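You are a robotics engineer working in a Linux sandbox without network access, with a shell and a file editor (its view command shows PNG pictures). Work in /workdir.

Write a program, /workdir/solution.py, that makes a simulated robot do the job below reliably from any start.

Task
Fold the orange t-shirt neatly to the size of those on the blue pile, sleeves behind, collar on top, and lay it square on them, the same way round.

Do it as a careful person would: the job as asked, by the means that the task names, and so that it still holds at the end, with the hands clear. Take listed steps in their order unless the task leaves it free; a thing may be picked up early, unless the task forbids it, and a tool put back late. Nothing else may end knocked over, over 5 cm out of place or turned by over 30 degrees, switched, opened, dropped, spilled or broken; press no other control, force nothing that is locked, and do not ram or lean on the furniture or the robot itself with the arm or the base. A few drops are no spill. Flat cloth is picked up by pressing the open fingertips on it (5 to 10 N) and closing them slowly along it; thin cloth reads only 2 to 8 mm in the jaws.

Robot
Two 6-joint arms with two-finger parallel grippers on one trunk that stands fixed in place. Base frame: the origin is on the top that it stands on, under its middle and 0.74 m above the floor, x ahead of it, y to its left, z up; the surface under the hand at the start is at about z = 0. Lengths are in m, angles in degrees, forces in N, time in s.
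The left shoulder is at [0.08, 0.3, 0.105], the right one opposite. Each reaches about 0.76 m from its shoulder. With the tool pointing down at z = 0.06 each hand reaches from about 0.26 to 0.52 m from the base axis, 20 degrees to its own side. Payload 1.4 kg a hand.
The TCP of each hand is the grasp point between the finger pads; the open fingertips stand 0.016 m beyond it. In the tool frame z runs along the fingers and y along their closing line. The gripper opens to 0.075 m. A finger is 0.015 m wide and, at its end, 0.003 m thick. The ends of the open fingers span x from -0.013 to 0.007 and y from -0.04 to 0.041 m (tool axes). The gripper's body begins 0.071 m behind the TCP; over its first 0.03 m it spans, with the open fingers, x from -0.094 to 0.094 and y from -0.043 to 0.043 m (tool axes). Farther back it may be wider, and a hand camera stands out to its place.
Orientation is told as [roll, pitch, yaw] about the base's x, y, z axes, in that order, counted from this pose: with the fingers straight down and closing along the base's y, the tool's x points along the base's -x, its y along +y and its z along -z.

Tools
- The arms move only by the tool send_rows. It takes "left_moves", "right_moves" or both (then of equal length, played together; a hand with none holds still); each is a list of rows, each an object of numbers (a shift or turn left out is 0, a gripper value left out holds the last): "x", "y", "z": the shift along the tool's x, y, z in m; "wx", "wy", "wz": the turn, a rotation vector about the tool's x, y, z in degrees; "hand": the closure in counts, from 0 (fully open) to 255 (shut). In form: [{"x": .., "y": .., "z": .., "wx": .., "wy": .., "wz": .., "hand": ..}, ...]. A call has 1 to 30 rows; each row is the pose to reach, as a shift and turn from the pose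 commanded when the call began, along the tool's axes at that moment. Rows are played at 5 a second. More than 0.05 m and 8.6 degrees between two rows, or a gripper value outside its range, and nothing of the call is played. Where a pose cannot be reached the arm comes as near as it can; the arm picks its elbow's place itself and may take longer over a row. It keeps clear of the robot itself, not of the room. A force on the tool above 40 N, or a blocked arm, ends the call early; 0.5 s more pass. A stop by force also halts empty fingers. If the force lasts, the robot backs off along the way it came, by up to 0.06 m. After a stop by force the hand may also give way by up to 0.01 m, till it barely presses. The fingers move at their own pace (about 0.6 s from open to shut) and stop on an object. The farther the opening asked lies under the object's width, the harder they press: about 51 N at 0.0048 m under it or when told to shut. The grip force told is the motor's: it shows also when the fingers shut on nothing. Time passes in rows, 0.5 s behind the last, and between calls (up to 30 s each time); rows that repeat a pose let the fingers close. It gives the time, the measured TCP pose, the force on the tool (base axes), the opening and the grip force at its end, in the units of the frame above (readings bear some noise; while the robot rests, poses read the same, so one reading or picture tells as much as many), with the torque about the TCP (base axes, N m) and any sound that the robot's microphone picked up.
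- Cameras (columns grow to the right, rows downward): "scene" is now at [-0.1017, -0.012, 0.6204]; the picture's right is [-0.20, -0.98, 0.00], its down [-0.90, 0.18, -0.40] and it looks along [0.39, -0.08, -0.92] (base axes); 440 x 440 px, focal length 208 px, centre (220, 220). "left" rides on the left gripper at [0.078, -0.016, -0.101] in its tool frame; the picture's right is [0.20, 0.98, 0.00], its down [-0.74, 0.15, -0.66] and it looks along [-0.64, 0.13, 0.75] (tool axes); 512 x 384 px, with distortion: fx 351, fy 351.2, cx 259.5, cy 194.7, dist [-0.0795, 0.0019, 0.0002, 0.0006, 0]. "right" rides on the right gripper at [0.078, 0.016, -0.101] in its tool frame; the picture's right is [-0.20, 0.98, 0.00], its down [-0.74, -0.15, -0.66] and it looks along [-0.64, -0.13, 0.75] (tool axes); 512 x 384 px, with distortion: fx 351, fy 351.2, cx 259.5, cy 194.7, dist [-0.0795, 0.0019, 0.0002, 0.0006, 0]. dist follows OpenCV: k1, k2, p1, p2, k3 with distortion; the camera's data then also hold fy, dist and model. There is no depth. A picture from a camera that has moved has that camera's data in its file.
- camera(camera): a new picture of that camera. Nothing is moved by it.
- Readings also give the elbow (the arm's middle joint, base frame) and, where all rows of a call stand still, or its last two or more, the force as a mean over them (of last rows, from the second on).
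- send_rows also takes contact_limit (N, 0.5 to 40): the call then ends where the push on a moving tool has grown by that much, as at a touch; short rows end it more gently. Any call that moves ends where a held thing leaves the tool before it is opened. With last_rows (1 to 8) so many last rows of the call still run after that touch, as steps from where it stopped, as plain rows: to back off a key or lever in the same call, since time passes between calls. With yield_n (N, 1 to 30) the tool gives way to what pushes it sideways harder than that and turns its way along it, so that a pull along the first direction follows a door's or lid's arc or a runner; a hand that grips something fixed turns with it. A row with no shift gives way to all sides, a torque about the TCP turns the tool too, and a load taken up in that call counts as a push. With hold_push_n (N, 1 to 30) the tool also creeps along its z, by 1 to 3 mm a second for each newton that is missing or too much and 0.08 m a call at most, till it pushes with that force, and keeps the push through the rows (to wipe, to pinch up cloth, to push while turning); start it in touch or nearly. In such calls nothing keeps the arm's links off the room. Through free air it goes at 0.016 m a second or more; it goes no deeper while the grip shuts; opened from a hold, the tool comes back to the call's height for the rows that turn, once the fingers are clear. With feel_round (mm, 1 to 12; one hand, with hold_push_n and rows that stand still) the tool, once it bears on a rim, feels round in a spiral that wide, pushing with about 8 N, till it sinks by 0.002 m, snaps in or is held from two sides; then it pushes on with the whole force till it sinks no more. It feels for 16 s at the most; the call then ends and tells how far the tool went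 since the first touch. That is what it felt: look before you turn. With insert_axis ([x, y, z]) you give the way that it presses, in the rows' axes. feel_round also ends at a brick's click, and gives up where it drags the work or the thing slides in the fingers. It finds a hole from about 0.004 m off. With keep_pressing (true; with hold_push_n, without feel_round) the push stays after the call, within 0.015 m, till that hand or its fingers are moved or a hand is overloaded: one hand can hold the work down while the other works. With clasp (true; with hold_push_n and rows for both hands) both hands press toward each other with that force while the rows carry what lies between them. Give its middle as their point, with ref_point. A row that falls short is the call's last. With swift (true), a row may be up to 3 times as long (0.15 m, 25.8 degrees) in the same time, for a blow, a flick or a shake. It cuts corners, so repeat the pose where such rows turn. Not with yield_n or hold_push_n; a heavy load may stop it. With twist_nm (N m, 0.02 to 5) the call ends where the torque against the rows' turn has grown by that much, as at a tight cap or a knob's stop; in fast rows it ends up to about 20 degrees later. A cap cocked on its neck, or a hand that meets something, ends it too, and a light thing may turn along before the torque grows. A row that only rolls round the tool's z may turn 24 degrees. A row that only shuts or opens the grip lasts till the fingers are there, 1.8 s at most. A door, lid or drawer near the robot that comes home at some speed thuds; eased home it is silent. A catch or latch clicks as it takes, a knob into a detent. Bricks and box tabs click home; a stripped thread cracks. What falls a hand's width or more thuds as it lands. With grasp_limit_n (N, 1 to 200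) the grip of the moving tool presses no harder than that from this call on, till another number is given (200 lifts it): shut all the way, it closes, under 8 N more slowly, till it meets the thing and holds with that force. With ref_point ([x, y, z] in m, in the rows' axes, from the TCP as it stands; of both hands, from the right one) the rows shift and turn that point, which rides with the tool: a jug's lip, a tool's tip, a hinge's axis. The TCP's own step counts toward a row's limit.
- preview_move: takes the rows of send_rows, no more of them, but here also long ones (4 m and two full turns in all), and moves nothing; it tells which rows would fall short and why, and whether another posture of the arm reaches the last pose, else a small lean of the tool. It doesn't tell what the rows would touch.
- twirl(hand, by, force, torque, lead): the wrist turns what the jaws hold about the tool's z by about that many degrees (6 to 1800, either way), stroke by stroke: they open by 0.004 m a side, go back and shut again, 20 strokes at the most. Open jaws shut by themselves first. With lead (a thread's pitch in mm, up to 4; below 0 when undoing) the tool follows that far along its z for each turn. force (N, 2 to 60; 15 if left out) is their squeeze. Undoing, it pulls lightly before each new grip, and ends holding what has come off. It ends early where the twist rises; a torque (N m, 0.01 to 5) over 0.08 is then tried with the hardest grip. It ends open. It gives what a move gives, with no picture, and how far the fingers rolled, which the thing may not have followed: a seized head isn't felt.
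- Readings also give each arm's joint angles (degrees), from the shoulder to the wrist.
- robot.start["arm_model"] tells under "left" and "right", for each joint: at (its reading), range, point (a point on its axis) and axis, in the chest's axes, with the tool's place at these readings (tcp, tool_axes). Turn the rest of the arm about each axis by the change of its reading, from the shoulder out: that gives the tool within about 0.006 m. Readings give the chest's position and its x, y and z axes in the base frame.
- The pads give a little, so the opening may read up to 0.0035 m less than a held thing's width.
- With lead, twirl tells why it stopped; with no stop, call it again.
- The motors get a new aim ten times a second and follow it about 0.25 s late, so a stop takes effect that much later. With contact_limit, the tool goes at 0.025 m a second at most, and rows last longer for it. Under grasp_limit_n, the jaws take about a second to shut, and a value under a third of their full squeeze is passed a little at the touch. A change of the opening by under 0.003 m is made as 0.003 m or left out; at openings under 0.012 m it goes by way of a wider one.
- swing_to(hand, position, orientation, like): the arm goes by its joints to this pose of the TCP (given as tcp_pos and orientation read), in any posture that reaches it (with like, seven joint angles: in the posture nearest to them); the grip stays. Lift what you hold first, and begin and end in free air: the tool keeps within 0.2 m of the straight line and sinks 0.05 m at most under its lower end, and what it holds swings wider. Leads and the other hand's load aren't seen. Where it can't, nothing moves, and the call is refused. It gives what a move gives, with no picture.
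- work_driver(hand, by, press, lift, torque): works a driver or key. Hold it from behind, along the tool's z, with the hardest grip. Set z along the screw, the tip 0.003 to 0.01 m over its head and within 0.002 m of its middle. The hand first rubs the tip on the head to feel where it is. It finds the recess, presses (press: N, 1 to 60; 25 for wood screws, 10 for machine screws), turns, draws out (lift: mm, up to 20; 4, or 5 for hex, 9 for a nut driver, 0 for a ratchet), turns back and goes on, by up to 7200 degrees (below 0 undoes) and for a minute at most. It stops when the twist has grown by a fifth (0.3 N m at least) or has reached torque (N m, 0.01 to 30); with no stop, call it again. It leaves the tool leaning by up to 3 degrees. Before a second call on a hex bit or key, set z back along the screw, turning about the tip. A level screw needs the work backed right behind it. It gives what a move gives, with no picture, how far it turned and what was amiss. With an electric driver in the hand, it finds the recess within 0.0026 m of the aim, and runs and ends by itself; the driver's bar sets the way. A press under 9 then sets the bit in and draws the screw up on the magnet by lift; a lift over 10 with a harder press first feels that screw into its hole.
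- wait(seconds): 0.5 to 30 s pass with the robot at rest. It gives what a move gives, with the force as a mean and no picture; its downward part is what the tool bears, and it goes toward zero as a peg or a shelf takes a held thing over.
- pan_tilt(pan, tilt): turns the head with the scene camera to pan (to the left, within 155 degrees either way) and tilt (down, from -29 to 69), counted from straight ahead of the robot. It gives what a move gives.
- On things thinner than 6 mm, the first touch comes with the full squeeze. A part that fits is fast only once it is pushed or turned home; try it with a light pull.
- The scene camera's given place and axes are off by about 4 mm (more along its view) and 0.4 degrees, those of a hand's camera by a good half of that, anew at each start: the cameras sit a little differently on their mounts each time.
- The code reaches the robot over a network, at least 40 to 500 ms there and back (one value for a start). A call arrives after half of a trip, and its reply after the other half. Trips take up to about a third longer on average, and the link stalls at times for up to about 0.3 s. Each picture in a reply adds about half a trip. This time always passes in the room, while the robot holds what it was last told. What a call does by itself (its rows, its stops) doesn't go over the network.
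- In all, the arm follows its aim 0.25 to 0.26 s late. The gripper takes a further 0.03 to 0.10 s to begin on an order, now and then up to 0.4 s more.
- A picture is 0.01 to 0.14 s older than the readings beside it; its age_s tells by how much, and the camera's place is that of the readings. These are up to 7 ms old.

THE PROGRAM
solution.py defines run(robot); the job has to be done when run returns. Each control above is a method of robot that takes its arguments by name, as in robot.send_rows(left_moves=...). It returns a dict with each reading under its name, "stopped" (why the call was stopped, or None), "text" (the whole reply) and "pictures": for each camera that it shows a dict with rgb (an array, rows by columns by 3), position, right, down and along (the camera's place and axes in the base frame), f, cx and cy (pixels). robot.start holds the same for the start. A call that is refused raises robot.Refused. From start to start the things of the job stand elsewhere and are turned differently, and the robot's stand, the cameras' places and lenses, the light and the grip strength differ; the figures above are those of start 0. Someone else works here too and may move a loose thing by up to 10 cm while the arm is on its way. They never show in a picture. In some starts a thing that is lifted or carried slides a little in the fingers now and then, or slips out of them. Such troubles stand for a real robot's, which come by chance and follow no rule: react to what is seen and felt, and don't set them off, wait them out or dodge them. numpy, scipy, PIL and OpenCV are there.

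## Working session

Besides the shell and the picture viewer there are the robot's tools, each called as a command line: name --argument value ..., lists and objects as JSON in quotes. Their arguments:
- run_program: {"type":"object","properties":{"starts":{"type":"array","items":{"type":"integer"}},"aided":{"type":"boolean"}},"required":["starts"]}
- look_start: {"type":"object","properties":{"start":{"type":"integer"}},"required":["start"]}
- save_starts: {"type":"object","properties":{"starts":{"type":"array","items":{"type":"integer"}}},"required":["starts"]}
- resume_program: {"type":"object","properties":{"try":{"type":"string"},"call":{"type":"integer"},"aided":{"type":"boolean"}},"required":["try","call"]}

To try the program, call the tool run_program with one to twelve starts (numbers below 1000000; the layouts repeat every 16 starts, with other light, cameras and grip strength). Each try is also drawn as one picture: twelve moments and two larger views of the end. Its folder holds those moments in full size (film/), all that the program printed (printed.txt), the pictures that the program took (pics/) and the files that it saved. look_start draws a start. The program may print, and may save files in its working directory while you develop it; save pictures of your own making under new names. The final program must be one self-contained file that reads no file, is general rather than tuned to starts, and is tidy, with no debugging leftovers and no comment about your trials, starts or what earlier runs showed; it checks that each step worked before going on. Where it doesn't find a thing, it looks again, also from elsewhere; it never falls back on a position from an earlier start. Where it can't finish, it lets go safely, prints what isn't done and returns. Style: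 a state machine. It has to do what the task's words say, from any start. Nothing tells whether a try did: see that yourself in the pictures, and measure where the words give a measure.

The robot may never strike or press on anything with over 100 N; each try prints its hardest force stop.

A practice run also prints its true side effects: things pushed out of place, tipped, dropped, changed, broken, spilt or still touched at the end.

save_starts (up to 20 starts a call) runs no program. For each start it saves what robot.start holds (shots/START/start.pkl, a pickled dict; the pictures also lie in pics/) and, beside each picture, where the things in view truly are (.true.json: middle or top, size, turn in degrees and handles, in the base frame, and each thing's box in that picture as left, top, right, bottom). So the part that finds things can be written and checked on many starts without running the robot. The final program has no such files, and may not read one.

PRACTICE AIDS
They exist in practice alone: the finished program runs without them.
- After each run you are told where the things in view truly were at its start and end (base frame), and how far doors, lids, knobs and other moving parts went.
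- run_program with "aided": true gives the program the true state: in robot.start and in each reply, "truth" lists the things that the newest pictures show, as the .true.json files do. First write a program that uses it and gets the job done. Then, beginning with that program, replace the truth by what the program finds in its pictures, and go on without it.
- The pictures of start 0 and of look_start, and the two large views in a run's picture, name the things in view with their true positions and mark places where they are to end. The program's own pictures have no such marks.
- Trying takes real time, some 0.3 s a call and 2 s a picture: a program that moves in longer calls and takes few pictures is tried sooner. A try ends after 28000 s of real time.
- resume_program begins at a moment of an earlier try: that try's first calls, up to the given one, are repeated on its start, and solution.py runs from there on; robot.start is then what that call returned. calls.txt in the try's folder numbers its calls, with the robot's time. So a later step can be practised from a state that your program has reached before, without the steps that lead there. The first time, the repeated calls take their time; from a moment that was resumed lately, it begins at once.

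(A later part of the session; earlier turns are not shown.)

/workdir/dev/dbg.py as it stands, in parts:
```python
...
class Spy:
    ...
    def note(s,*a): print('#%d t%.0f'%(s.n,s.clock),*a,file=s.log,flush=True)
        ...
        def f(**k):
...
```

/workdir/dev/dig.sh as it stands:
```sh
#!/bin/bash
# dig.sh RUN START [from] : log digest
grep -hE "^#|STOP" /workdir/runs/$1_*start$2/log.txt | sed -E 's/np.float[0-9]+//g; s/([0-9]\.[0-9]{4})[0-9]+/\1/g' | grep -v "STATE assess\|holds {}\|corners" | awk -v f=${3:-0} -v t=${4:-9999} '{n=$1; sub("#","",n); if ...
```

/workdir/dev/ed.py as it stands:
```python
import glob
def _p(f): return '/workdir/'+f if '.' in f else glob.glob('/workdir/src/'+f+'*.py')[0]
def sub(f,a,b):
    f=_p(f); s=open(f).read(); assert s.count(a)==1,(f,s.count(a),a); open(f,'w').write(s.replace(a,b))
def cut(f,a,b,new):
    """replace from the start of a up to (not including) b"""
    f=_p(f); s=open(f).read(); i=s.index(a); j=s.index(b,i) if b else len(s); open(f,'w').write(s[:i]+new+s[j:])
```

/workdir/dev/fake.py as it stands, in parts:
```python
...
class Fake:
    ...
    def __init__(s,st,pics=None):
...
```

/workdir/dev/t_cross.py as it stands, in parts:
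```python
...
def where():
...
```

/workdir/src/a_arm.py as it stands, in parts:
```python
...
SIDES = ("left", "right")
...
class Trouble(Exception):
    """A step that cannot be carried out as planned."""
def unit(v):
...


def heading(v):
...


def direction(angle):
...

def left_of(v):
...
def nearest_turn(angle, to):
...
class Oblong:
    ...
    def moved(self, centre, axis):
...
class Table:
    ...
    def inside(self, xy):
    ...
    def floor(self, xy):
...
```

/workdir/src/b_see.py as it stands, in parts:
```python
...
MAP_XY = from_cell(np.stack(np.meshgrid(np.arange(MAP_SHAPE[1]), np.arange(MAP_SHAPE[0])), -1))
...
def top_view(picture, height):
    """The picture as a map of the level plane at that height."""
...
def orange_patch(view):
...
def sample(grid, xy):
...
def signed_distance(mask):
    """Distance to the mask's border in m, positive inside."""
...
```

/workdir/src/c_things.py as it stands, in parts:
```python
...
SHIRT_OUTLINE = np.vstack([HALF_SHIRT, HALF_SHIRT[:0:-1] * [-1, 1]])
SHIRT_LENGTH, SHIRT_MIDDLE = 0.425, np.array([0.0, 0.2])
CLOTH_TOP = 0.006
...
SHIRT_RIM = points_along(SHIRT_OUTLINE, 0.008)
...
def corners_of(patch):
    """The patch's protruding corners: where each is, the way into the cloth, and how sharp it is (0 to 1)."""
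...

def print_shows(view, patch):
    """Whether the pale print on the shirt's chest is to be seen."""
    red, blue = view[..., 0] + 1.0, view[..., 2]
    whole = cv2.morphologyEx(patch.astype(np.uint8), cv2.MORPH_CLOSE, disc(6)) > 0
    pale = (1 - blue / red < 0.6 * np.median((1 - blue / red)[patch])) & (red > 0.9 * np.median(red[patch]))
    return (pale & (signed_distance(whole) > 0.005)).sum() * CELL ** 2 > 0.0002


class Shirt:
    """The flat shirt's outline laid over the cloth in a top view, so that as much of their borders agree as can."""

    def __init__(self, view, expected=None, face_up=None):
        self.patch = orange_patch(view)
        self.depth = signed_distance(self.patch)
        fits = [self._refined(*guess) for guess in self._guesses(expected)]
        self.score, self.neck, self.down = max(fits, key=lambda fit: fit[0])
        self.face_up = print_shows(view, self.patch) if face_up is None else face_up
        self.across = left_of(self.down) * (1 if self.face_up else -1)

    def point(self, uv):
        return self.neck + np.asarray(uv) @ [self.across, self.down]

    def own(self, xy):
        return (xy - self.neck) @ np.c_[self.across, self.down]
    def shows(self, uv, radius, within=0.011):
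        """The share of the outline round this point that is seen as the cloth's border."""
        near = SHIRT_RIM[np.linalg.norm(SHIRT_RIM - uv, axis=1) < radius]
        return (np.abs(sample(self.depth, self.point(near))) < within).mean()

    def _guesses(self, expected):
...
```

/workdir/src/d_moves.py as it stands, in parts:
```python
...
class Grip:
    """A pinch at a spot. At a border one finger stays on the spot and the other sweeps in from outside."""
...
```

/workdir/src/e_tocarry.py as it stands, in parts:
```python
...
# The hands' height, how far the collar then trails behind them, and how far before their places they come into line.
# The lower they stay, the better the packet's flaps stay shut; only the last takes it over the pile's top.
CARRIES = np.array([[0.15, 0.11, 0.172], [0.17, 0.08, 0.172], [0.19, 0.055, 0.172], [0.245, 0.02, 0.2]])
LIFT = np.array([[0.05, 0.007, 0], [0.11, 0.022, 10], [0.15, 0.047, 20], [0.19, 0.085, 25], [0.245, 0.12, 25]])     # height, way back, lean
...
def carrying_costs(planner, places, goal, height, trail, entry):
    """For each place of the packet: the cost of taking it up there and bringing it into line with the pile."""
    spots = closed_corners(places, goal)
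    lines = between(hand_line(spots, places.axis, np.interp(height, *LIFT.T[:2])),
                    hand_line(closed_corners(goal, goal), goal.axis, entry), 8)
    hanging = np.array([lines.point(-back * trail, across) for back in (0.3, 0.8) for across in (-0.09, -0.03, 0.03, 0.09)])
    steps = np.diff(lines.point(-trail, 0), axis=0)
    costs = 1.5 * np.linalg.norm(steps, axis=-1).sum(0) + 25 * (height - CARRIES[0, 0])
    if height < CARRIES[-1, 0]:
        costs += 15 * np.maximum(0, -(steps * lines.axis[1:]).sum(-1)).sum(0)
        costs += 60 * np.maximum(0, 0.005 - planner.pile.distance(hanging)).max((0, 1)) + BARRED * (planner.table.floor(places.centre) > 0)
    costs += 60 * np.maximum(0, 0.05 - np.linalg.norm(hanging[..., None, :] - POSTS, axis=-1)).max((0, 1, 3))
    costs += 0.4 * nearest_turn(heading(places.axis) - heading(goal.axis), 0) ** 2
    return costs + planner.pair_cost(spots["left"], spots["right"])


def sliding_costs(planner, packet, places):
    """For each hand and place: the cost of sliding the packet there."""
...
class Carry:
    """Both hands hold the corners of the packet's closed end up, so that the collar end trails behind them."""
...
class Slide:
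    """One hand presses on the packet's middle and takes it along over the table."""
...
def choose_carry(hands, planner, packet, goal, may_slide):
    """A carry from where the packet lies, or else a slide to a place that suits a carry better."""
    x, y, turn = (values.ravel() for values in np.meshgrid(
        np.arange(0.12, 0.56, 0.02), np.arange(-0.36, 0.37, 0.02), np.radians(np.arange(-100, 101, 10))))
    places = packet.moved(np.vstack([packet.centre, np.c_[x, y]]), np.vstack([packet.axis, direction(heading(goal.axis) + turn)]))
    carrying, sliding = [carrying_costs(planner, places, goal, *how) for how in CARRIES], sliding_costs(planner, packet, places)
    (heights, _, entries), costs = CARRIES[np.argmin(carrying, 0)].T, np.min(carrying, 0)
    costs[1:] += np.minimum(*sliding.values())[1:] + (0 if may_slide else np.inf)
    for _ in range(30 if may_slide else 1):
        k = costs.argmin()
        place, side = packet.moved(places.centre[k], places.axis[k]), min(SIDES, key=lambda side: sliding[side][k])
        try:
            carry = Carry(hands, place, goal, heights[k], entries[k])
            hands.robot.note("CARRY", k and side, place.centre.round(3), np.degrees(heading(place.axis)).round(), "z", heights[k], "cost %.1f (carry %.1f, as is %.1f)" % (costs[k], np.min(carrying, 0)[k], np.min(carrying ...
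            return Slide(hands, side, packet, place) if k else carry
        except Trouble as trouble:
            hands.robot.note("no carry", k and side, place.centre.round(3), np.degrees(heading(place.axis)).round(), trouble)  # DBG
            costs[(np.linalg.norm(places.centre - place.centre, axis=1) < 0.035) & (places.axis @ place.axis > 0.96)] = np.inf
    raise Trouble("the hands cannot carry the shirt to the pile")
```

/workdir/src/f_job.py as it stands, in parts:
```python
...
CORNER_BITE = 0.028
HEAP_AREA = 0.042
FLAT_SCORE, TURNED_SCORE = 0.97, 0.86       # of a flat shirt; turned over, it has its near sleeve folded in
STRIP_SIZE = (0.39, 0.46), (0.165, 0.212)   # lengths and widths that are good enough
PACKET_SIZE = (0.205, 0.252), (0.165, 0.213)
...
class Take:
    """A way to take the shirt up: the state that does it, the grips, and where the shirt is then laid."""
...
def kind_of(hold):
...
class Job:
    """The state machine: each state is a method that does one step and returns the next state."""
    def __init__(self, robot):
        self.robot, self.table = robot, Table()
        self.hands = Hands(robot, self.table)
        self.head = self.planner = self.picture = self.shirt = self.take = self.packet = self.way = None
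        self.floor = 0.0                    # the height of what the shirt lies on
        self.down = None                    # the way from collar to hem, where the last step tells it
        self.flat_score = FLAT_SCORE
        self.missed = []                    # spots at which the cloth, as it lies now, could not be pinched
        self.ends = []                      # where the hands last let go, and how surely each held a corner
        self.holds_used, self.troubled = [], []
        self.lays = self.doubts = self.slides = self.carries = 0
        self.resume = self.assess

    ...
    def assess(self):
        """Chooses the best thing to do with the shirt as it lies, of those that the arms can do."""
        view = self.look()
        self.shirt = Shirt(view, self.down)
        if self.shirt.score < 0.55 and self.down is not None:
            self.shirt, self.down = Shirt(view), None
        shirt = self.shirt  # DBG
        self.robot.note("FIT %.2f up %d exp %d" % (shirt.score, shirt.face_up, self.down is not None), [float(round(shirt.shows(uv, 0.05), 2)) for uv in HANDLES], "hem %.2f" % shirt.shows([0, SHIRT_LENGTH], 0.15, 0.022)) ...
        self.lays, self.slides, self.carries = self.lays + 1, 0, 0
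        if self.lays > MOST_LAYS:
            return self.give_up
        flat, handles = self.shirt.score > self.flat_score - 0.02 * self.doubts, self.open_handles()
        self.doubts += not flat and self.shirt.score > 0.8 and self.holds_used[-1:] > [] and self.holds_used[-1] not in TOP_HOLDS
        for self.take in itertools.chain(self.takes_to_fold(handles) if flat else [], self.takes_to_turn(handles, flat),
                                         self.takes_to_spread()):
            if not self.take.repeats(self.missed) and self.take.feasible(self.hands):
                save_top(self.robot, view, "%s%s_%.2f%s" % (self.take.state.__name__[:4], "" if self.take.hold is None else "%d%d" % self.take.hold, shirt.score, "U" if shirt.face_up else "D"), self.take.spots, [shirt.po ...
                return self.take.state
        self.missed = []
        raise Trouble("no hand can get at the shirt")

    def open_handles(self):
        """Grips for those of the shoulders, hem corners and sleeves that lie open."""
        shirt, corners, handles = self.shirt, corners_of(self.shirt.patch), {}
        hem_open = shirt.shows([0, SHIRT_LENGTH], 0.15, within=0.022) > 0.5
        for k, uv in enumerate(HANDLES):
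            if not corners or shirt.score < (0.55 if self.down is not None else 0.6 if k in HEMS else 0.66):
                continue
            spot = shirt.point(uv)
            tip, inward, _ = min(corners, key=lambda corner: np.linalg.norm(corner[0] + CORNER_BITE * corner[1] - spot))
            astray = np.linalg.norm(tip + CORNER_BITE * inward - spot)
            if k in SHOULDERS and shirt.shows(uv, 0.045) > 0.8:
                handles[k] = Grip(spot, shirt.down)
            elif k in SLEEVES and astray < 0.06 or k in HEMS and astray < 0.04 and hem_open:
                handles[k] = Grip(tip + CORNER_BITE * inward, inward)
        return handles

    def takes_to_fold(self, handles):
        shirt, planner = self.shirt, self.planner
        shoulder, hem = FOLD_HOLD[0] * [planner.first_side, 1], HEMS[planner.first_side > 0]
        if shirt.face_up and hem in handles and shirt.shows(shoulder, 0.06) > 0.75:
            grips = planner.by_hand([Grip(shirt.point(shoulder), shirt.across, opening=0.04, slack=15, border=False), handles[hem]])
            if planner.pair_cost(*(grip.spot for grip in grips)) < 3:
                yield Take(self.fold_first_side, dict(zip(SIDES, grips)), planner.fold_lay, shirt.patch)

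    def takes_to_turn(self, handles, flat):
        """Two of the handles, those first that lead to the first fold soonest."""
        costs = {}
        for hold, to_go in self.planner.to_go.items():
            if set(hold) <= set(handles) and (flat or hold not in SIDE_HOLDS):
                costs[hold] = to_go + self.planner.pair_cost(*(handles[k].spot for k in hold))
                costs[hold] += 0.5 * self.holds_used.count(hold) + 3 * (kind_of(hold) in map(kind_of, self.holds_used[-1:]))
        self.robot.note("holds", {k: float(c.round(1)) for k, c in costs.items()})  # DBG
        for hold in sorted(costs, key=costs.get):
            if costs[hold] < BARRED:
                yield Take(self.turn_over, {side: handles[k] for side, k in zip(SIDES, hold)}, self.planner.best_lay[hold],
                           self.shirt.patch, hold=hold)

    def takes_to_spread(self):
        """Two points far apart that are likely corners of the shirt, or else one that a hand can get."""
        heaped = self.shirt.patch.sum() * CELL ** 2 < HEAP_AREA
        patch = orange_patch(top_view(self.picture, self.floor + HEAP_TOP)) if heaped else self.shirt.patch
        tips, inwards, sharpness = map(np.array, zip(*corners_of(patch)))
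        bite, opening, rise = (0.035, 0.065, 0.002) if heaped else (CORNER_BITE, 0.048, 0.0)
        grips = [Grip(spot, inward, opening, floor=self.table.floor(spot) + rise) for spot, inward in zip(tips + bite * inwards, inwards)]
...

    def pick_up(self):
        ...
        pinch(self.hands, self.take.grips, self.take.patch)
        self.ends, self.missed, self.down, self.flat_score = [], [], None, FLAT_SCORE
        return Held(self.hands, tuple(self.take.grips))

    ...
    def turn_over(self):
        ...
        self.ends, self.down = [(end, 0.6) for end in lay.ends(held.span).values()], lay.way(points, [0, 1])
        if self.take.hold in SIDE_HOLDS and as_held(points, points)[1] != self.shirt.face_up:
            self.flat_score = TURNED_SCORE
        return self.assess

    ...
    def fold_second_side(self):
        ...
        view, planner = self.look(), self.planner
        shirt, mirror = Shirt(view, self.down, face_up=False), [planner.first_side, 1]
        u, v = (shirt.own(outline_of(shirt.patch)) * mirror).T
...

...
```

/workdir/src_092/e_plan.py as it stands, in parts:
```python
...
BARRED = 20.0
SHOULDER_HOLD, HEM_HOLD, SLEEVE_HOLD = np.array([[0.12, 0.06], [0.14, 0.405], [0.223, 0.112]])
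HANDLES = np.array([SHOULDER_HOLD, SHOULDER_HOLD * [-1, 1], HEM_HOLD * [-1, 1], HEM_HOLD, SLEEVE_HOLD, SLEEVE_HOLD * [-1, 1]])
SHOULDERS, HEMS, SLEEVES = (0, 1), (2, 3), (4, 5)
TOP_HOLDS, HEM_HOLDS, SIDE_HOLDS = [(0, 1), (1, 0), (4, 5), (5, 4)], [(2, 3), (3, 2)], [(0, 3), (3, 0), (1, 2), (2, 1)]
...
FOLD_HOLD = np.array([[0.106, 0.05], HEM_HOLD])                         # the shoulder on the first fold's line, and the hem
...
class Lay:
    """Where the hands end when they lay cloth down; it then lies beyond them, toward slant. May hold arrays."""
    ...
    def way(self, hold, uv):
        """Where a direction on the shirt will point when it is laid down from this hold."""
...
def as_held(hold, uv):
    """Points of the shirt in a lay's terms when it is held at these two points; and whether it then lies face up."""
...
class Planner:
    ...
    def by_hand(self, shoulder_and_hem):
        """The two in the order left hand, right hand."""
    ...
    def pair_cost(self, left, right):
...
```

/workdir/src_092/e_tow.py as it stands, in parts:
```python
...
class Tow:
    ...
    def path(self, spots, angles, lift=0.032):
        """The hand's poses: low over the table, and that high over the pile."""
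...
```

View /tmp/a.png

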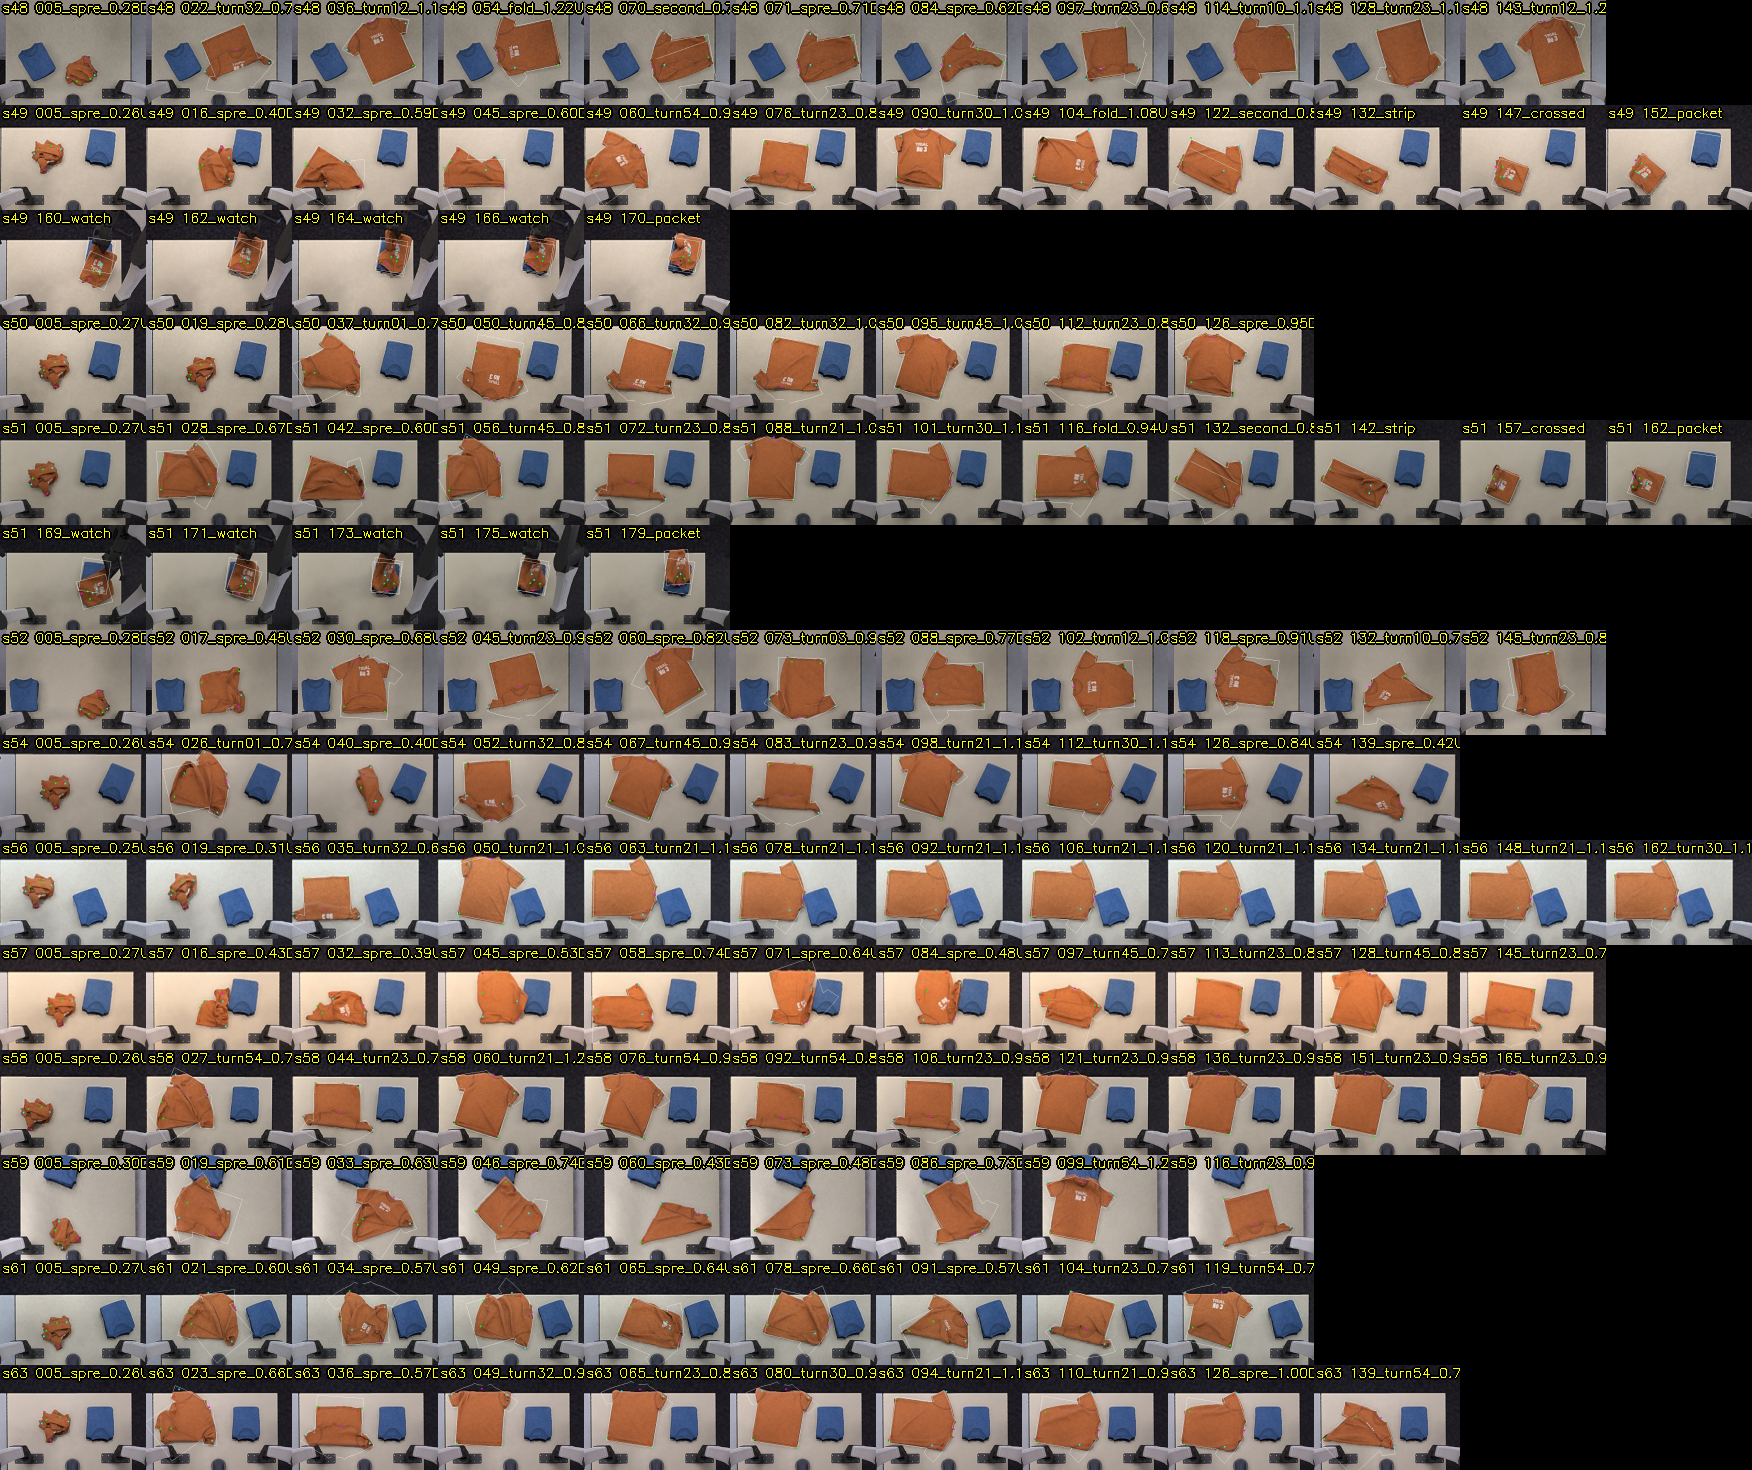

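```bash
cd /workdir; cat dev/ld.py | head -40; dev/dig.sh 082 56 40 110 | grep -v "shift\|touch\|span\|held" | cut -c1-200; dev/dig.sh 082 63 60 140 | grep -v "shift\|touch\|span\|held" | cut -c1-200
```

```text
import pickle,glob,json,sys,time
for f in sorted(glob.glob('/workdir/src/*.py')): exec(compile(open(f).read(),f,'exec'))
def shot(k):
    s=pickle.load(open(f'/workdir/shots/{k}/start.pkl','rb'))
    t=json.load(open(glob.glob(f'/workdir/shots/{k}/**/*scene*.true.json',recursive=True)[0]))
    return s,(t if isinstance(t,list) else t.get('things',t))
def grid(ims,cols,out='/tmp/a.png'):
    ims=list(ims); ims+=[ims[0]*0]*(-len(ims)%cols)
    cv2.imwrite(out,np.vstack([np.hstack(ims[i:i+cols]) for i in range(0,len(ims),cols)]))
def label(im,t,y=12):
    cv2.putText(im,t,(2,y),0,0.42,(0,0,0),3); cv2.putText(im,t,(2,y),0,0.42,(0,255,255),1)
def poly(im,P,c=(255,255,255),closed=True): cv2.polylines(im,[(to_cell(np.array(P)[:,:2])*8).round().astype(np.int32)],closed,c,1,cv2.LINE_AA,3)
#46 t93 lay [0.18 0.21] -14.0 depth 0.405 21 22
#50 t103 FIT 1.03 up 0 exp 1 [0.0, 1.0, 1.0, 1.0, 0.12, 1.0] hem 1.00
#50 t103 holds {(2, 3): 38.1, (3, 2): 9.1, (1, 2): 6.5, (2, 1): 3.9}
#50 t103 STATE turn_over
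#59 t117 lay [0.18  0.255] 0.0 depth 0.372 20 21
#63 t127 FIT 1.11 up 0 exp 1 [0.82, 1.0, 0.88, 1.0, 0.71, 0.0] hem 1.00
#63 t127 holds {(2, 3): 27.6, (3, 2): 30.4, (1, 2): 51.5, (2, 1): 6.5}
#63 t127 STATE turn_over
#74 t142 lay [0.18  0.255] 0.0 depth 0.372 20 21
#78 t151 FIT 1.17 up 0 exp 1 [0.36, 0.91, 1.0, 0.94, 0.59, 0.0] hem 1.00
#78 t151 holds {(2, 3): 27.3, (3, 2): 30.7, (1, 2): 51.8, (2, 1): 7.0}
#78 t151 STATE turn_over
#88 t165 lay [0.18  0.255] 0.0 depth 0.372 20 21
#92 t174 FIT 1.15 up 0 exp 1 [0.73, 1.0, 1.0, 0.94, 0.71, 0.0] hem 1.00
#92 t174 holds {(2, 3): 27.3, (3, 2): 30.4, (1, 2): 51.5, (2, 1): 7.5}
#92 t174 STATE turn_over
#102 t188 lay [0.18  0.255] 0.0 depth 0.372 20 21
#106 t198 FIT 1.16 up 0 exp 1 [0.55, 1.0, 1.0, 1.0, 0.71, 0.0] hem 1.00
#106 t198 holds {(2, 3): 27.3, (3, 2): 30.5, (1, 2): 51.6, (2, 1): 8.0}
#106 t198 STATE turn_over
#61 t130 lay [0.165 0.195] -14.0 depth 0.405 21 21
#65 t141 FIT 0.87 up 1 exp 1 [0.45, 0.0, 1.0, 1.0, 0.18, 0.0] hem 1.00
#65 t141 holds {(2, 3): 7.1, (3, 2): 35.0}
#65 t141 STATE turn_over
#76 t156 lay [0.165 0.195] -14.0 depth 0.405 21 22
#80 t167 FIT 0.96 up 1 exp 1 [0.91, 0.27, 1.0, 1.0, 0.18, 0.06] hem 1.00
#80 t167 holds {(2, 3): 7.6, (3, 2): 34.9, (0, 3): 7.0, (3, 0): 2.5}
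#80 t167 STATE turn_over
#90 t182 lay [0.165 0.225] -7.0 depth 0.372 20 21
#94 t192 FIT 1.16 up 0 exp 1 [1.0, 1.0, 1.0, 0.88, 1.0, 0.0] hem 1.00
#94 t192 holds {(0, 1): 9.2, (1, 0): 7.9, (2, 3): 27.6, (3, 2): 30.5, (0, 3): 50.1, (3, 0): 4.6, (1, 2): 51.8, (2, 1): 2.2}
#94 t192 STATE turn_over
#106 t208 lay [0.165 0.225] -7.0 depth 0.372 20 22
#110 t218 FIT 0.98 up 0 exp 1 [1.0, 0.91, 1.0, 0.0, 1.0, 0.0] hem 0.76
#110 t218 holds {(0, 1): 9.2, (1, 0): 7.9, (1, 2): 51.8, (2, 1): 5.7}
#110 t218 STATE turn_over
#122 t234 lay [0.165 0.225] -7.0 depth 0.372 20 22
#126 t244 FIT 1.00 up 0 exp 1 [1.0, 0.82, 1.0, 0.0, 1.0, 0.0] hem 0.84
#126 t244 STATE spread
#135 t258 lay [0.165 0.195] -7.0 depth 0.326 19 20
#139 t268 FIT 0.79 up 1 exp 0 [1.0, 1.0, 0.29, 0.0, 0.29, 1.0] hem 0.00
#139 t268 holds {(0, 1): 30.6, (1, 0): 7.7, (4, 5): 48.3, (5, 4): 5.2}
#139 t268 STATE turn_over
```

```bash
cd /workdir; cp -r src src_095; cat > /tmp/ed1.py <<'EOF'
exec(open('/workdir/dev/ed.py').read())
sub('c_things','''def print_shows(view, patch):
    """Whether the pale print on the shirt's chest is to be seen."""''','''def print_shows(view, patch, where=True):
    """Whether the pale print on the shirt's chest is to be seen."""''')
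sub('c_things','return (pale & (signed_distance(whole) > 0.005)).sum()','return (pale & where & (signed_distance(whole) > 0.005)).sum()')
sub('c_things','''    def __init__(self, view, expected=None, face_up=None):
        self.patch = orange_patch(view)
''','''    def __init__(self, view, table, expected=None, face_up=None):
        self.patch, self.table = orange_patch(view), table
''')
sub('c_things','''        self.face_up = print_shows(view, self.patch) if face_up is None else face_up
        self.across = left_of(self.down) * (1 if self.face_up else -1)
''','''        self.across = left_of(self.down)
        self.score += 0.005 * self.overhangs(SHIRT_RIM).sum()
        chest = (np.abs(self.own(MAP_XY) - CHEST) < 0.075).all(-1) & (table.inside(MAP_XY) > 0.01)
        self.face_up = print_shows(view, self.patch, chest) if face_up is None else face_up
        self.across *= 1 if self.face_up else -1
''')
sub('c_things','''        """The share of the outline round this point that is seen as the cloth's border."""
        near = SHIRT_RIM[np.linalg.norm(SHIRT_RIM - uv, axis=1) < radius]
        return (np.abs(sample(self.depth, self.point(near))) < within).mean()
''','''        """The share of the outline round this point that is seen as the cloth's border, or can't be seen."""
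        near = SHIRT_RIM[np.linalg.norm(SHIRT_RIM - uv, axis=1) < radius]
        return ((np.abs(sample(self.depth, self.point(near))) < within) | self.overhangs(near)).mean()

    def overhangs(self, uv):
        return (self.table.inside(self.point(uv)) < 0) & (sample(self.depth, self.point(uv)) < -0.008)
''')
sub('c_things','SHIRT_LENGTH, SHIRT_MIDDLE = 0.425, np.array([0.0, 0.2])','SHIRT_LENGTH, SHIRT_MIDDLE, CHEST = 0.425, np.array([0.0, 0.2]), np.array([0.0, 0.14])')

sub('f_job','''FLAT_SCORE, TURNED_SCORE = 0.97, 0.86       # of a flat shirt; turned over, it has its near sleeve folded in
''','''FLAT_SCORE, FOLD_SCORE = 0.97, 0.8          # metres of outline that fit: on a flat shirt, and enough for the first fold
''')
sub('f_job','''        self.flat_score = FLAT_SCORE
        self.missed''','''        self.missed''')
sub('f_job','self.lays = self.doubts = self.slides','self.lays = self.slides')
sub('f_job','''        self.shirt = Shirt(view, self.down)
        if self.shirt.score < 0.55 and self.down is not None:
            self.shirt, self.down = Shirt(view), None
''','''        self.shirt = Shirt(view, self.table, self.down)
        if self.shirt.score < 0.55 and self.down is not None:
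            self.shirt, self.down = Shirt(view, self.table), None
''')
cut('f_job','        flat, handles = self.shirt.score','            if not self.take.repeats','''        handles, doubts = self.open_handles()
        for self.take in itertools.chain(self.takes_to_fold(handles, doubts), self.takes_to_turn(handles, doubts), self.takes_to_spread()):
''')
cut('f_job','    def open_handles','    def takes_to_spread','''    def open_handles(self):
        """Grips for the shoulders, hem corners and sleeves, and how much it tells against each that it doesn't lie open."""
        shirt, corners, handles, doubts = self.shirt, corners_of(self.shirt.patch), {}, {}
        hem_open = shirt.shows([0, SHIRT_LENGTH], 0.15, within=0.022)
        for k, uv in enumerate(HANDLES):
            if not corners or shirt.score < (0.55 if self.down is not None else 0.6 if k in HEMS else 0.66):
                continue
            if k in SHOULDERS:
                spots = shirt.point(uv + np.outer(np.arange(0, 0.05, 0.005), [0, 1]))
                covered = (sample(shirt.depth, spots) > 0.012) & (self.table.inside(spots) > 0.01)
                grip = Grip(spots[covered.argmax()], shirt.down)
                doubt = 4 * (0.8 - shirt.shows(uv, 0.045)) if covered.any() else BARRED
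            else:
                grips = [Grip(tip + CORNER_BITE * inward, inward) for tip, inward, _ in corners]
                astray = [np.linalg.norm(grip.spot - shirt.point(uv)) for grip in grips]
                grip = grips[np.argmin(astray)]
                doubt = max(100 * (min(astray) - 0.04), 8 * (0.5 - hem_open)) if k in HEMS else 100 * (min(astray) - 0.06)
            if doubt <= np.clip(15 * (shirt.score - 0.68), 0, 3.5):
                handles[k], doubts[k] = grip, max(doubt, 0)
        return handles, doubts

    def takes_to_fold(self, handles, doubts):
        shirt, planner = self.shirt, self.planner
        (shoulder, sleeve), hem = np.array([FOLD_HOLD[0], SLEEVE_HOLD]) * [planner.first_side, 1], HEMS[planner.first_side > 0]
        leniency = 0.02 * self.lays
        self.robot.note("fold? hem", doubts.get(hem), "shoulder %.2f sleeve %.2f" % (shirt.shows(shoulder, 0.06), shirt.shows(sleeve, 0.08, within=0.025)))  # DBG
        if (shirt.face_up and shirt.score > FOLD_SCORE and doubts.get(hem, BARRED) <= leniency
                and min(shirt.shows(shoulder, 0.06), shirt.shows(sleeve, 0.08, within=0.025)) > 0.75 - leniency):
            grips = planner.by_hand([Grip(shirt.point(shoulder), shirt.across, opening=0.04, slack=15, border=False), handles[hem]])
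            if planner.pair_cost(*(grip.spot for grip in grips)) < 3 + 5 * leniency:
                yield Take(self.fold_first_side, dict(zip(SIDES, grips)), planner.fold_lay, shirt.patch)

    def takes_to_turn(self, handles, doubts):
        """Two of the handles, those first that lead to the first fold soonest and haven't just been tried."""
        costs = {}
        for hold, to_go in self.planner.to_go.items():
            if set(hold) <= set(handles):
                costs[hold] = to_go + self.planner.pair_cost(*(handles[k].spot for k in hold)) + sum(doubts[k] for k in hold)
                costs[hold] += 14 * max(0, FLAT_SCORE - self.shirt.score) * (hold in SIDE_HOLDS)
                costs[hold] += 0.8 * self.holds_used[-8:].count(hold) + 3 * (kind_of(hold) in map(kind_of, self.holds_used[-1:]))
        self.robot.note("holds", {k: float(c.round(1)) for k, c in costs.items() if c < BARRED}, "doubts", {k: round(float(c), 1) for k, c in doubts.items()})  # DBG
        for hold in sorted(costs, key=costs.get):
            if costs[hold] < BARRED:
                yield Take(self.turn_over, {side: handles[k] for side, k in zip(SIDES, hold)}, self.planner.best_lay[hold],
                           self.shirt.patch, hold=hold)

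''')
sub('f_job','self.ends, self.missed, self.down, self.flat_score = [], [], None, FLAT_SCORE','self.ends, self.missed, self.down = [], [], None')
sub('f_job','''        if self.take.hold in SIDE_HOLDS and as_held(points, points)[1] != self.shirt.face_up:
            self.flat_score = TURNED_SCORE
''','')
sub('f_job','Shirt(view, self.down, face_up=False)','Shirt(view, self.table, self.down, face_up=False)')

sub('e_tocarry','''# The lower they stay, the better the packet's flaps stay shut; only the last takes it over the pile's top.
CARRIES = np.array([[0.15, 0.11, 0.172], [0.17, 0.08, 0.172], [0.19, 0.055, 0.172], [0.245, 0.02, 0.2]])''','''# The lower they stay, the better the packet's flaps stay shut; only the highest take it over the pile's top.
CARRIES = np.array([[0.15, 0.11, 0.172], [0.17, 0.08, 0.172], [0.19, 0.055, 0.172], [0.245, 0.02, 0.2], [0.245, 0.02, 0.17]])''')
sub('e_tocarry','''+ 25 * (height - CARRIES[0, 0])''','''+ 25 * (height - CARRIES[0, 0]) + 10 * max(0, 0.22 - trail - entry)''')
sub('e_tocarry','''.max((0, 1)) + BARRED * (planner.table.floor(places.centre) > 0)
''','''.max((0, 1))
        costs[planner.table.floor(places.centre) > 0] = np.inf
''')
cut('e_tocarry','    carrying, sliding = [carrying_costs',None,'''    sliding = sliding_costs(planner, packet, places)
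    costs = np.array([carrying_costs(planner, places, goal, *how) for how in CARRIES])
    carrying = costs.copy()  # DBG
    costs[:, 1:] += np.minimum(*sliding.values())[1:] + (0 if may_slide else np.inf)
    for _ in range(min(30, np.isfinite(costs).sum())):
        how, k = np.unravel_index(costs.argmin(), costs.shape)
        place, side = packet.moved(places.centre[k], places.axis[k]), min(SIDES, key=lambda side: sliding[side][k])
        try:
            carry = Carry(hands, place, goal, *CARRIES[how, ::2])
            hands.robot.note("CARRY", k and side, place.centre.round(3), np.degrees(heading(place.axis)).round(), "z", CARRIES[how], "cost %.1f (carry %.1f, as is %.1f)" % (costs[how, k], carrying[how, k], carrying[:, 0].min()), "tilts", [int(np.degrees(np.arccos(-f[2, 2]))) for f in [g.frame for g in carry.grips.values()]], "tries", _)  # DBG
            return Slide(hands, side, packet, place) if k else carry
        except Trouble as trouble:
            hands.robot.note("no carry", k and side, place.centre.round(3), np.degrees(heading(place.axis)).round(), CARRIES[how], trouble)  # DBG
            near = (np.linalg.norm(places.centre - place.centre, axis=1) < 0.035) & (places.axis @ place.axis > 0.96)
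            costs[how] += np.where(near, np.inf, 0.1)
    raise Trouble("the hands cannot carry the shirt to the pile")
''')
EOF
python3 /tmp/ed1.py; cat dev/t_carry.py; cat dev/fake.py | head -50
```

```text
# carry planning from the usual packet poses in all layouts
import sys,os; sys.path.insert(0,'/workdir/dev')
from fake import Fake
exec(open('/workdir/dev/t_two.py').read().split('A=np.radians')[0]); exec(open('/workdir/dev/dbg.py').read())
def one(k):
    s,T=setup(k); d=f'/tmp/fk_start{k}_c'; os.makedirs(d,exist_ok=True); os.chdir(d)
    r=Spy(Fake(k)); H=Hands(r,T); park(H); f=f'/tmp/planner{k}.pkl'
    if os.path.exists(f) and not os.environ.get('NEW'): P=pickle.load(open(f,'rb')); P.hands=H
    else: P=Planner(H); P.hands=None; pickle.dump(P,open(f,'wb')); P.hands=H
    mid,neck=P.fold_lay.place(as_held(P.fold_hold,np.array([[0,SHIRT_LENGTH/2],[0,0]]))[0]); strip=Oblong(mid,neck-mid,0.42,0.186)
    grips,adv,goals,frames=choose_crossing(H,P,strip); p=Oblong((goals['left']+goals['right'])/2+0.0675*strip.axis,strip.axis,0.222,0.198)
    g=p.moved(T.pile.centre,-T.pile.axis); t0=time.process_time()
    im=np.full(MAP_SHAPE+(3,),60,np.uint8); poly(im,[[0,T.edge['left']],[T.far,T.edge['left']],[T.far,-T.edge['right']],[0,-T.edge['right']]],(120,120,120))
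    for o in ROBOT_FEET: poly(im,o.corners(),(200,200,200))
    poly(im,T.pile.corners(),(255,100,0)); poly(im,p.corners()[[1,2,3,0]],(0,140,255),False)
    try:
        for n in range(4):
            w=choose_carry(H,P,p,g,n<3)
            if isinstance(w,Carry): break
            stroke(H,w.side,w.grip,w.place.centre,w.turn,-0.008); park(H)
            p=w.place.moved(w.place.centre+np.random.RandomState(k).normal(0,0.008,2),w.place.axis); poly(im,p.corners()[[1,2,3,0]],(0,255,0),False)
        for a,b in zip(*w._paths(w._way()).values()): poly(im,[a[0],b[0]],(150,150,250),False)
        global sighted; sighted=lambda h,s,spot,*a:spot
        pinch(H,w.grips,None); P_=w._paths(w._way()); rows=H.plan(P_,0.035); w.bring(); w.adjust(g.moved(g.point(-0.015,0.01),g.axis+0.06*left_of(g.axis))); let_go(H,SIDES,0.035); park(H)
        r.note('rows',len(rows['left']),'twist',[int(np.degrees(Rotation.from_matrix(P_[s][-1][1].T@rows[s][-1][1]).magnitude())) for s in SIDES])
    except Trouble as e: r.note('TROUBLE',e)
    L=[' '.join(l.split()[2:]) for l in open('log.txt') if l[0]=='#' and any(w in l for w in('CARRY','TROUBLE','rows')+(('no carry',) if os.environ.get('V') else ()))]
    print(k,'cpu %.0f'%(time.process_time()-t0),'\n    '.join(L),flush=True)
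    im=cv2.resize(im[40:410,60:540],None,fx=0.72,fy=0.72,interpolation=cv2.INTER_AREA); label(im,str(k)); return im
if __name__=='__main__':
    import multiprocessing as mp
    with mp.Pool(2) as p: grid(p.map(one,[int(a) for a in sys.argv[1:]] or range(16),1),4)
# dry run of solution.py against a robot that only follows rows and replays one picture
import sys,os,pickle,numpy as np,runpy
from scipy.spatial.transform import Rotation as Rot
class Fake:
    class Refused(Exception): pass
    def __init__(s,st,pics=None):
        s.start=pickle.load(open(f'/workdir/shots/{st}/start.pkl','rb')); s.r={k:v for k,v in s.start.items() if k!='pictures'}; s.r['text']=''; s.pics=pics
    def pan_tilt(s,**k): return dict(s.r)
    def wait(s,**k): return dict(s.r)
    def swing_to(s,hand,position,orientation): s.r[hand+'_tcp_pos']=position; s.r[hand+'_orientation']=orientation; return dict(s.r)
    def camera(s,camera):
        if s.pics and camera=='scene':
            d=pickle.load(open(s.pics.pop(0) if len(s.pics)>1 else s.pics[0],'rb')); return {'pictures':{camera:d['pic']},'truth':d['truth'],'stopped':None}
        return {'pictures':{camera:s.start['pictures'][camera]},'stopped':None}
    def send_rows(s,swift=False,**k):
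        R0=np.diag([-1.,1,-1]); sc=3 if swift else 1
        for h in ('left','right'):
            rows=k.get(h+'_moves')
            if not rows: continue
            assert len(rows)<=30
            lp=np.zeros(3); lr=Rot.identity()
            for r in rows:
                p=np.array([r[a] for a in 'xyz']); w=Rot.from_rotvec([r['w'+a] for a in 'xyz'],degrees=True)
                assert np.linalg.norm(p-lp)<=0.05*sc and np.degrees((w*lr.inv()).magnitude())<=8.6*sc,(p-lp,np.degrees((w*lr.inv()).magnitude()))
                lp,lr=p,w
            R=Rot.from_euler('xyz',s.r[h+'_orientation'],degrees=True).as_matrix()@R0
            s.r[h+'_tcp_pos']=list((np.array(s.r[h+'_tcp_pos'])+R@lp).round(5)); s.r[h+'_orientation']=list(Rot.from_matrix(R@lr.as_matrix()@R0).as_euler('xyz',degrees=True))
            s.r[h+'_tcp_pos']=[float(v) for v in s.r[h+'_tcp_pos']]
            s.r[h+'_gripper_width']=max(0.004,0.075*(1-rows[-1]['hand']/255)); s.r[h+'_grip_force']=50; n=len(rows)
        s.r['clock']+=0.2*n+0.7
        return dict(s.r)
if __name__=='__main__':
    for st in sys.argv[1:]:
        os.makedirs(f'/tmp/fk_start{st}',exist_ok=True); os.chdir(f'/tmp/fk_start{st}')
        f=Fake(int(st)); runpy.run_path('/workdir/solution.py')['run'](f); print(st,'clock',round(f.r['clock']))
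```

```bash
cd /workdir; cat > dev/t_assess.py <<'EOF'
# replays the assess decisions of a batch: t_assess.py RUN starts...
import sys,os,re; sys.path.insert(0,'/workdir/dev')
exec(open('/workdir/dev/t_route.py').read().split('def one(k)')[0])
RUN=sys.argv[1]
def one(st):
    P,T=planner(st%16); d=glob.glob(f'/workdir/runs/{RUN}_*start{st}')[0]; log=open(d+'/log.txt').read(); out='s%d'%st
    J=Job(P.hands.robot); J.hands,J.table,J.planner=P.hands,T,P; P.hands.table=T; P.table=T; prev=None
    for f in sorted(glob.glob(d+'/t*.jpg')):
        m=re.match(r't(\d+)_(spre|turn|fold)(\d\d)?_(.*).jpg',os.path.basename(f))
        if not m: continue
        n=int(m[1]); c=pickle.load(open(d+'/cam%03d.pkl'%n,'rb')); t=[x for x in c['truth'] if 'orange' in x['name']][0]
        exp=re.search(r'#%d t\d+ FIT \S+ up \d exp 1'%n,log); oc=np.array(t['own_corners'])[:,:2]
        J.down=unit(oc[:2].mean(0)-np.array(t['neck'])[:2]) if exp else None
        J.picture=c['pic']; J.look=lambda: top_view(c['pic'],CLOTH_TOP); J.missed=[]
        if not m[3] and m[2]=='spre' and float(m[4][:4])<0.5: J.holds_used.append(None); J.lays+=1; continue
        try: s=J.assess(); new=s.__name__[:4]+('%d%d'%J.take.hold if J.take.hold else '')
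        except Trouble as e: new='TROUBLE'
        old=m[2]+(m[3] or ''); sc='%.2f%s'%(J.shirt.score,'U' if J.shirt.face_up else 'D')
        out+=' | %d %s %s'%(n,old,m[4])+('' if (old,m[4][-1])==(new,sc[-1]) else ' => **%s %s**'%(new,sc))
        L=re.findall(r'#(\d+) t\d+ lay \[ *(\S+) +(\S+) *\] (\S+)',log); L=[l for l in L if int(l[0])<n]
        if prev and J.shirt.score>0.95 and L:
            l=L[-1]; lay=Lay(np.array([float(l[1]),float(l[2])]),np.radians(np.array(float(l[3])))); pts=HANDLES[list(prev)]
            pl=lay.place(as_held(pts,np.array([SHIRT_MIDDLE]))[0])[0]; dd=J.shirt.point(SHIRT_MIDDLE)-pl
            print('OFF',kind_of(prev),(np.array([direction(lay.slant),left_of(direction(lay.slant))])@dd).round(3),'%.0f'%np.degrees(nearest_turn(heading(J.shirt.down)-heading(lay.way(pts,[0,1])),0)),file=open('/tmp/off.txt','a'))
        prev=tuple(map(int,m[3])) if m[3] else None; J.holds_used.append(prev)
    print(out,flush=True)
if __name__=='__main__':
    import multiprocessing as mp
    with mp.Pool(2) as p: p.map(one,[int(a) for a in sys.argv[2:]],1)
EOF
rm -f /tmp/off.txt; time python3 dev/t_assess.py 082 48 49 50 51 52 54 56 57 58 59 61 63; sort /tmp/off.txt | cut -c5- | tr '\n' ';'
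```

```text
s49 | 32 spre 0.59D | 45 spre 0.60D | 60 turn54 0.92U => **turn10 1.01U** | 76 turn23 0.89D | 90 turn30 1.00U | 104 fold 1.08U
s48 | 22 turn32 0.74U | 36 turn12 1.17U | 54 fold 1.22U | 71 spre 0.71D => **turn12 0.75D** | 84 spre 0.62D | 97 turn23 0.68D | 114 turn10 1.17D => **turn03 1.17D** | 128 turn23 1.11D | 143 turn12 1.21U
s50 | 37 turn01 0.76D | 50 turn45 0.83U | 66 turn32 0.97U | 82 turn32 1.00U => **turn45 1.00U** | 95 turn45 1.06D => **turn21 1.06D** | 112 turn23 0.85D | 126 spre 0.95D => **turn21 0.95D**
s51 | 28 spre 0.67D => **turn21 0.69D** | 42 spre 0.60D | 56 turn45 0.81D => **turn21 0.96D** | 72 turn23 0.85D | 88 turn21 1.06D | 101 turn30 1.11D | 116 fold 0.94U
s52 | 30 spre 0.68U => **turn10 0.68U** | 45 turn23 0.94D | 60 spre 0.82U => **turn23 0.82U** | 73 turn03 0.97D | 88 spre 0.77D | 102 turn12 1.02U | 118 spre 0.91U => **turn54 0.91U** | 132 turn10 0.74U | 145 turn23 0.80D
s54 | 26 turn01 0.78D | 52 turn32 0.89U => **turn21 0.90U** | 67 turn45 0.97D | 83 turn23 0.99D | 98 turn21 1.16D | 112 turn30 1.15D | 126 spre 0.84U => **turn21 0.84U**
s57 | 45 spre 0.53D => **turn03 0.79D** | 58 spre 0.74D => **turn30 0.74D** | 71 spre 0.64U => **turn30 0.82U** | 97 turn45 0.71D | 113 turn23 0.88D | 128 turn45 0.89D => **turn21 0.89D** | 145 turn23 0.78D
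s56 | 35 turn32 0.69U | 50 turn21 1.03D | 63 turn21 1.11D => **turn30 1.11D** | 78 turn21 1.17D => **turn30 1.17D** | 92 turn21 1.15D => **turn30 1.15D** | 106 turn21 1.16D => **turn30 1.16D** | 120 turn21 1.18D => **turn30 1.18D** | 134 turn21 1.17D => **turn30 1.17D** | 148 turn21 1.15D => **turn30 1.15D** | 162 turn30 1.17D
s58 | 27 turn54 0.70U => **turn01 0.90D** | 44 turn23 0.76D | 60 turn21 1.21D | 76 turn54 0.99U => **turn32 1.03D** | 92 turn54 0.80D => **turn23 0.80D** | 106 turn23 0.92D | 121 turn23 0.91U => **turn21 1.08D** | 136 turn23 0.93U => **turn21 1.12D** | 151 turn23 0.98U => **turn21 1.15D** | 165 turn23 0.99U => **turn21 1.13D**
s59 | 19 spre 0.61D | 33 spre 0.63U | 46 spre 0.74D | 86 spre 0.73D | 99 turn54 1.23U | 116 turn23 0.97D
s61 | 21 spre 0.60U => **turn01 0.69D** | 34 spre 0.57U => **turn32 0.89D** | 49 spre 0.62D | 65 spre 0.64U | 78 spre 0.66D => **turn21 0.90D** | 91 spre 0.57U | 104 turn23 0.78D => **turn54 0.78D** | 119 turn54 0.77U => **turn30 0.98U**
s63 | 23 spre 0.66D => **turn45 0.81D** | 36 spre 0.57D | 49 turn32 0.93D => **turn21 1.11D** | 65 turn23 0.87U => **turn21 1.09D** | 80 turn30 0.96U => **turn21 1.14D** | 94 turn21 1.16D | 110 turn21 0.98D => **turn10 0.98D** | 126 spre 1.00D => **turn10 1.00D** | 139 turn54 0.79U
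(1, 2) [ 0.006 -0.011] 2;(2, 1) [ 0.004 -0.021] -1;(2, 1) [ 0.006 -0.007] 1;(2, 1) [ 0.007 -0.006] 1;(2, 1) [ 0.008 -0.006] 2;(2, 1) [ 0.009 -0.011] -1;(2, 1) [ 0.009 -0.013] -1;(2, 1) [ 0.01  -0.011] -0;(2, 1) [ 0.012 -0.015] -2;(2, 1) [ 0.028 -0.004] 3;(2, 1) [-0.001 -0.002] 2;(2, 1) [0.017 0.001] 3;(2, 1) [0.023 0.017] 2;(2, 1) [0.086 0.022] 91;(3, 0) [ 0.008 -0.005] 2;(3, 0) [-0.007  0.023] 2;hem [ 0.007 -0.001] -3;hem [ 0.009 -0.013] -4;hem [ 0.021 -0.   ] 2;hem [-0.001  0.007] 3;hem [-0.007 -0.001] 3;hem [-0.011  0.012] -0;hem [-0.022  0.033] 8;hem [-0.026 -0.028] -5;hem [-0.027  0.021] 5;hem [-0.038 -0.026] 73;hem [-0.094 -0.016] 175;hem [0.006 0.034] 6;hem [0.011 0.018] 5;hem [0.012 0.025] 3;hem [0.017 0.013] 5;hem [0.019 0.003] 2;hem [0.019 0.011] 3;hem [0.023 0.004] 3;top [ 0.01  -0.009] 2;top [ 0.01 -0.01] -8;top [-0.    -0.002] 2;top [-0.024 -0.002] 1;
real	0m21.797s
user	0m38.734s
sys	0m2.805s
```

```bash
cd /workdir; V=1 python3 dev/t_carry.py 8 13 2>&1 | cut -c1-200 | tail -40
```

```text
13 cpu 8 CARRY left [0.18 0.08] -61.0 z [0.17 0.08 0.172] cost 4.8 (carry 3.5, as is 25.6) tilts [9, 33] tries 0
    CARRY 0 [0.174 0.086] -61.0 z [0.17 0.08 0.172] cost 3.4 (carry 3.4, as is 3.4) tilts [9, 33] tries 0
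    rows 43 twist [20, 19]
8 cpu 10 no carry left [0.28 0.2 ] -21.0 [0.245 0.02 0.2 ] the right hand cannot reach [ 0.136 -0.231 0.245]
    no carry left [0.32 0.18] -21.0 [0.245 0.02 0.2 ] the right hand cannot reach [ 0.136 -0.231 0.245]
    CARRY left [0.28 0.2 ] -21.0 z [0.245 0.02 0.17 ] cost 5.0 (carry 3.5, as is 6.1) tilts [31, 7] tries 2
    no carry 0 [0.281 0.209] -21.0 [0.245 0.02 0.2 ] the right hand cannot reach [ 0.136 -0.231 0.245]
    CARRY 0 [0.281 0.209] -21.0 z [0.245 0.02 0.17 ] cost 3.5 (carry 3.5, as is 3.3) tilts [31, 7] tries 1
    rows 43 twist [0, 10]
```

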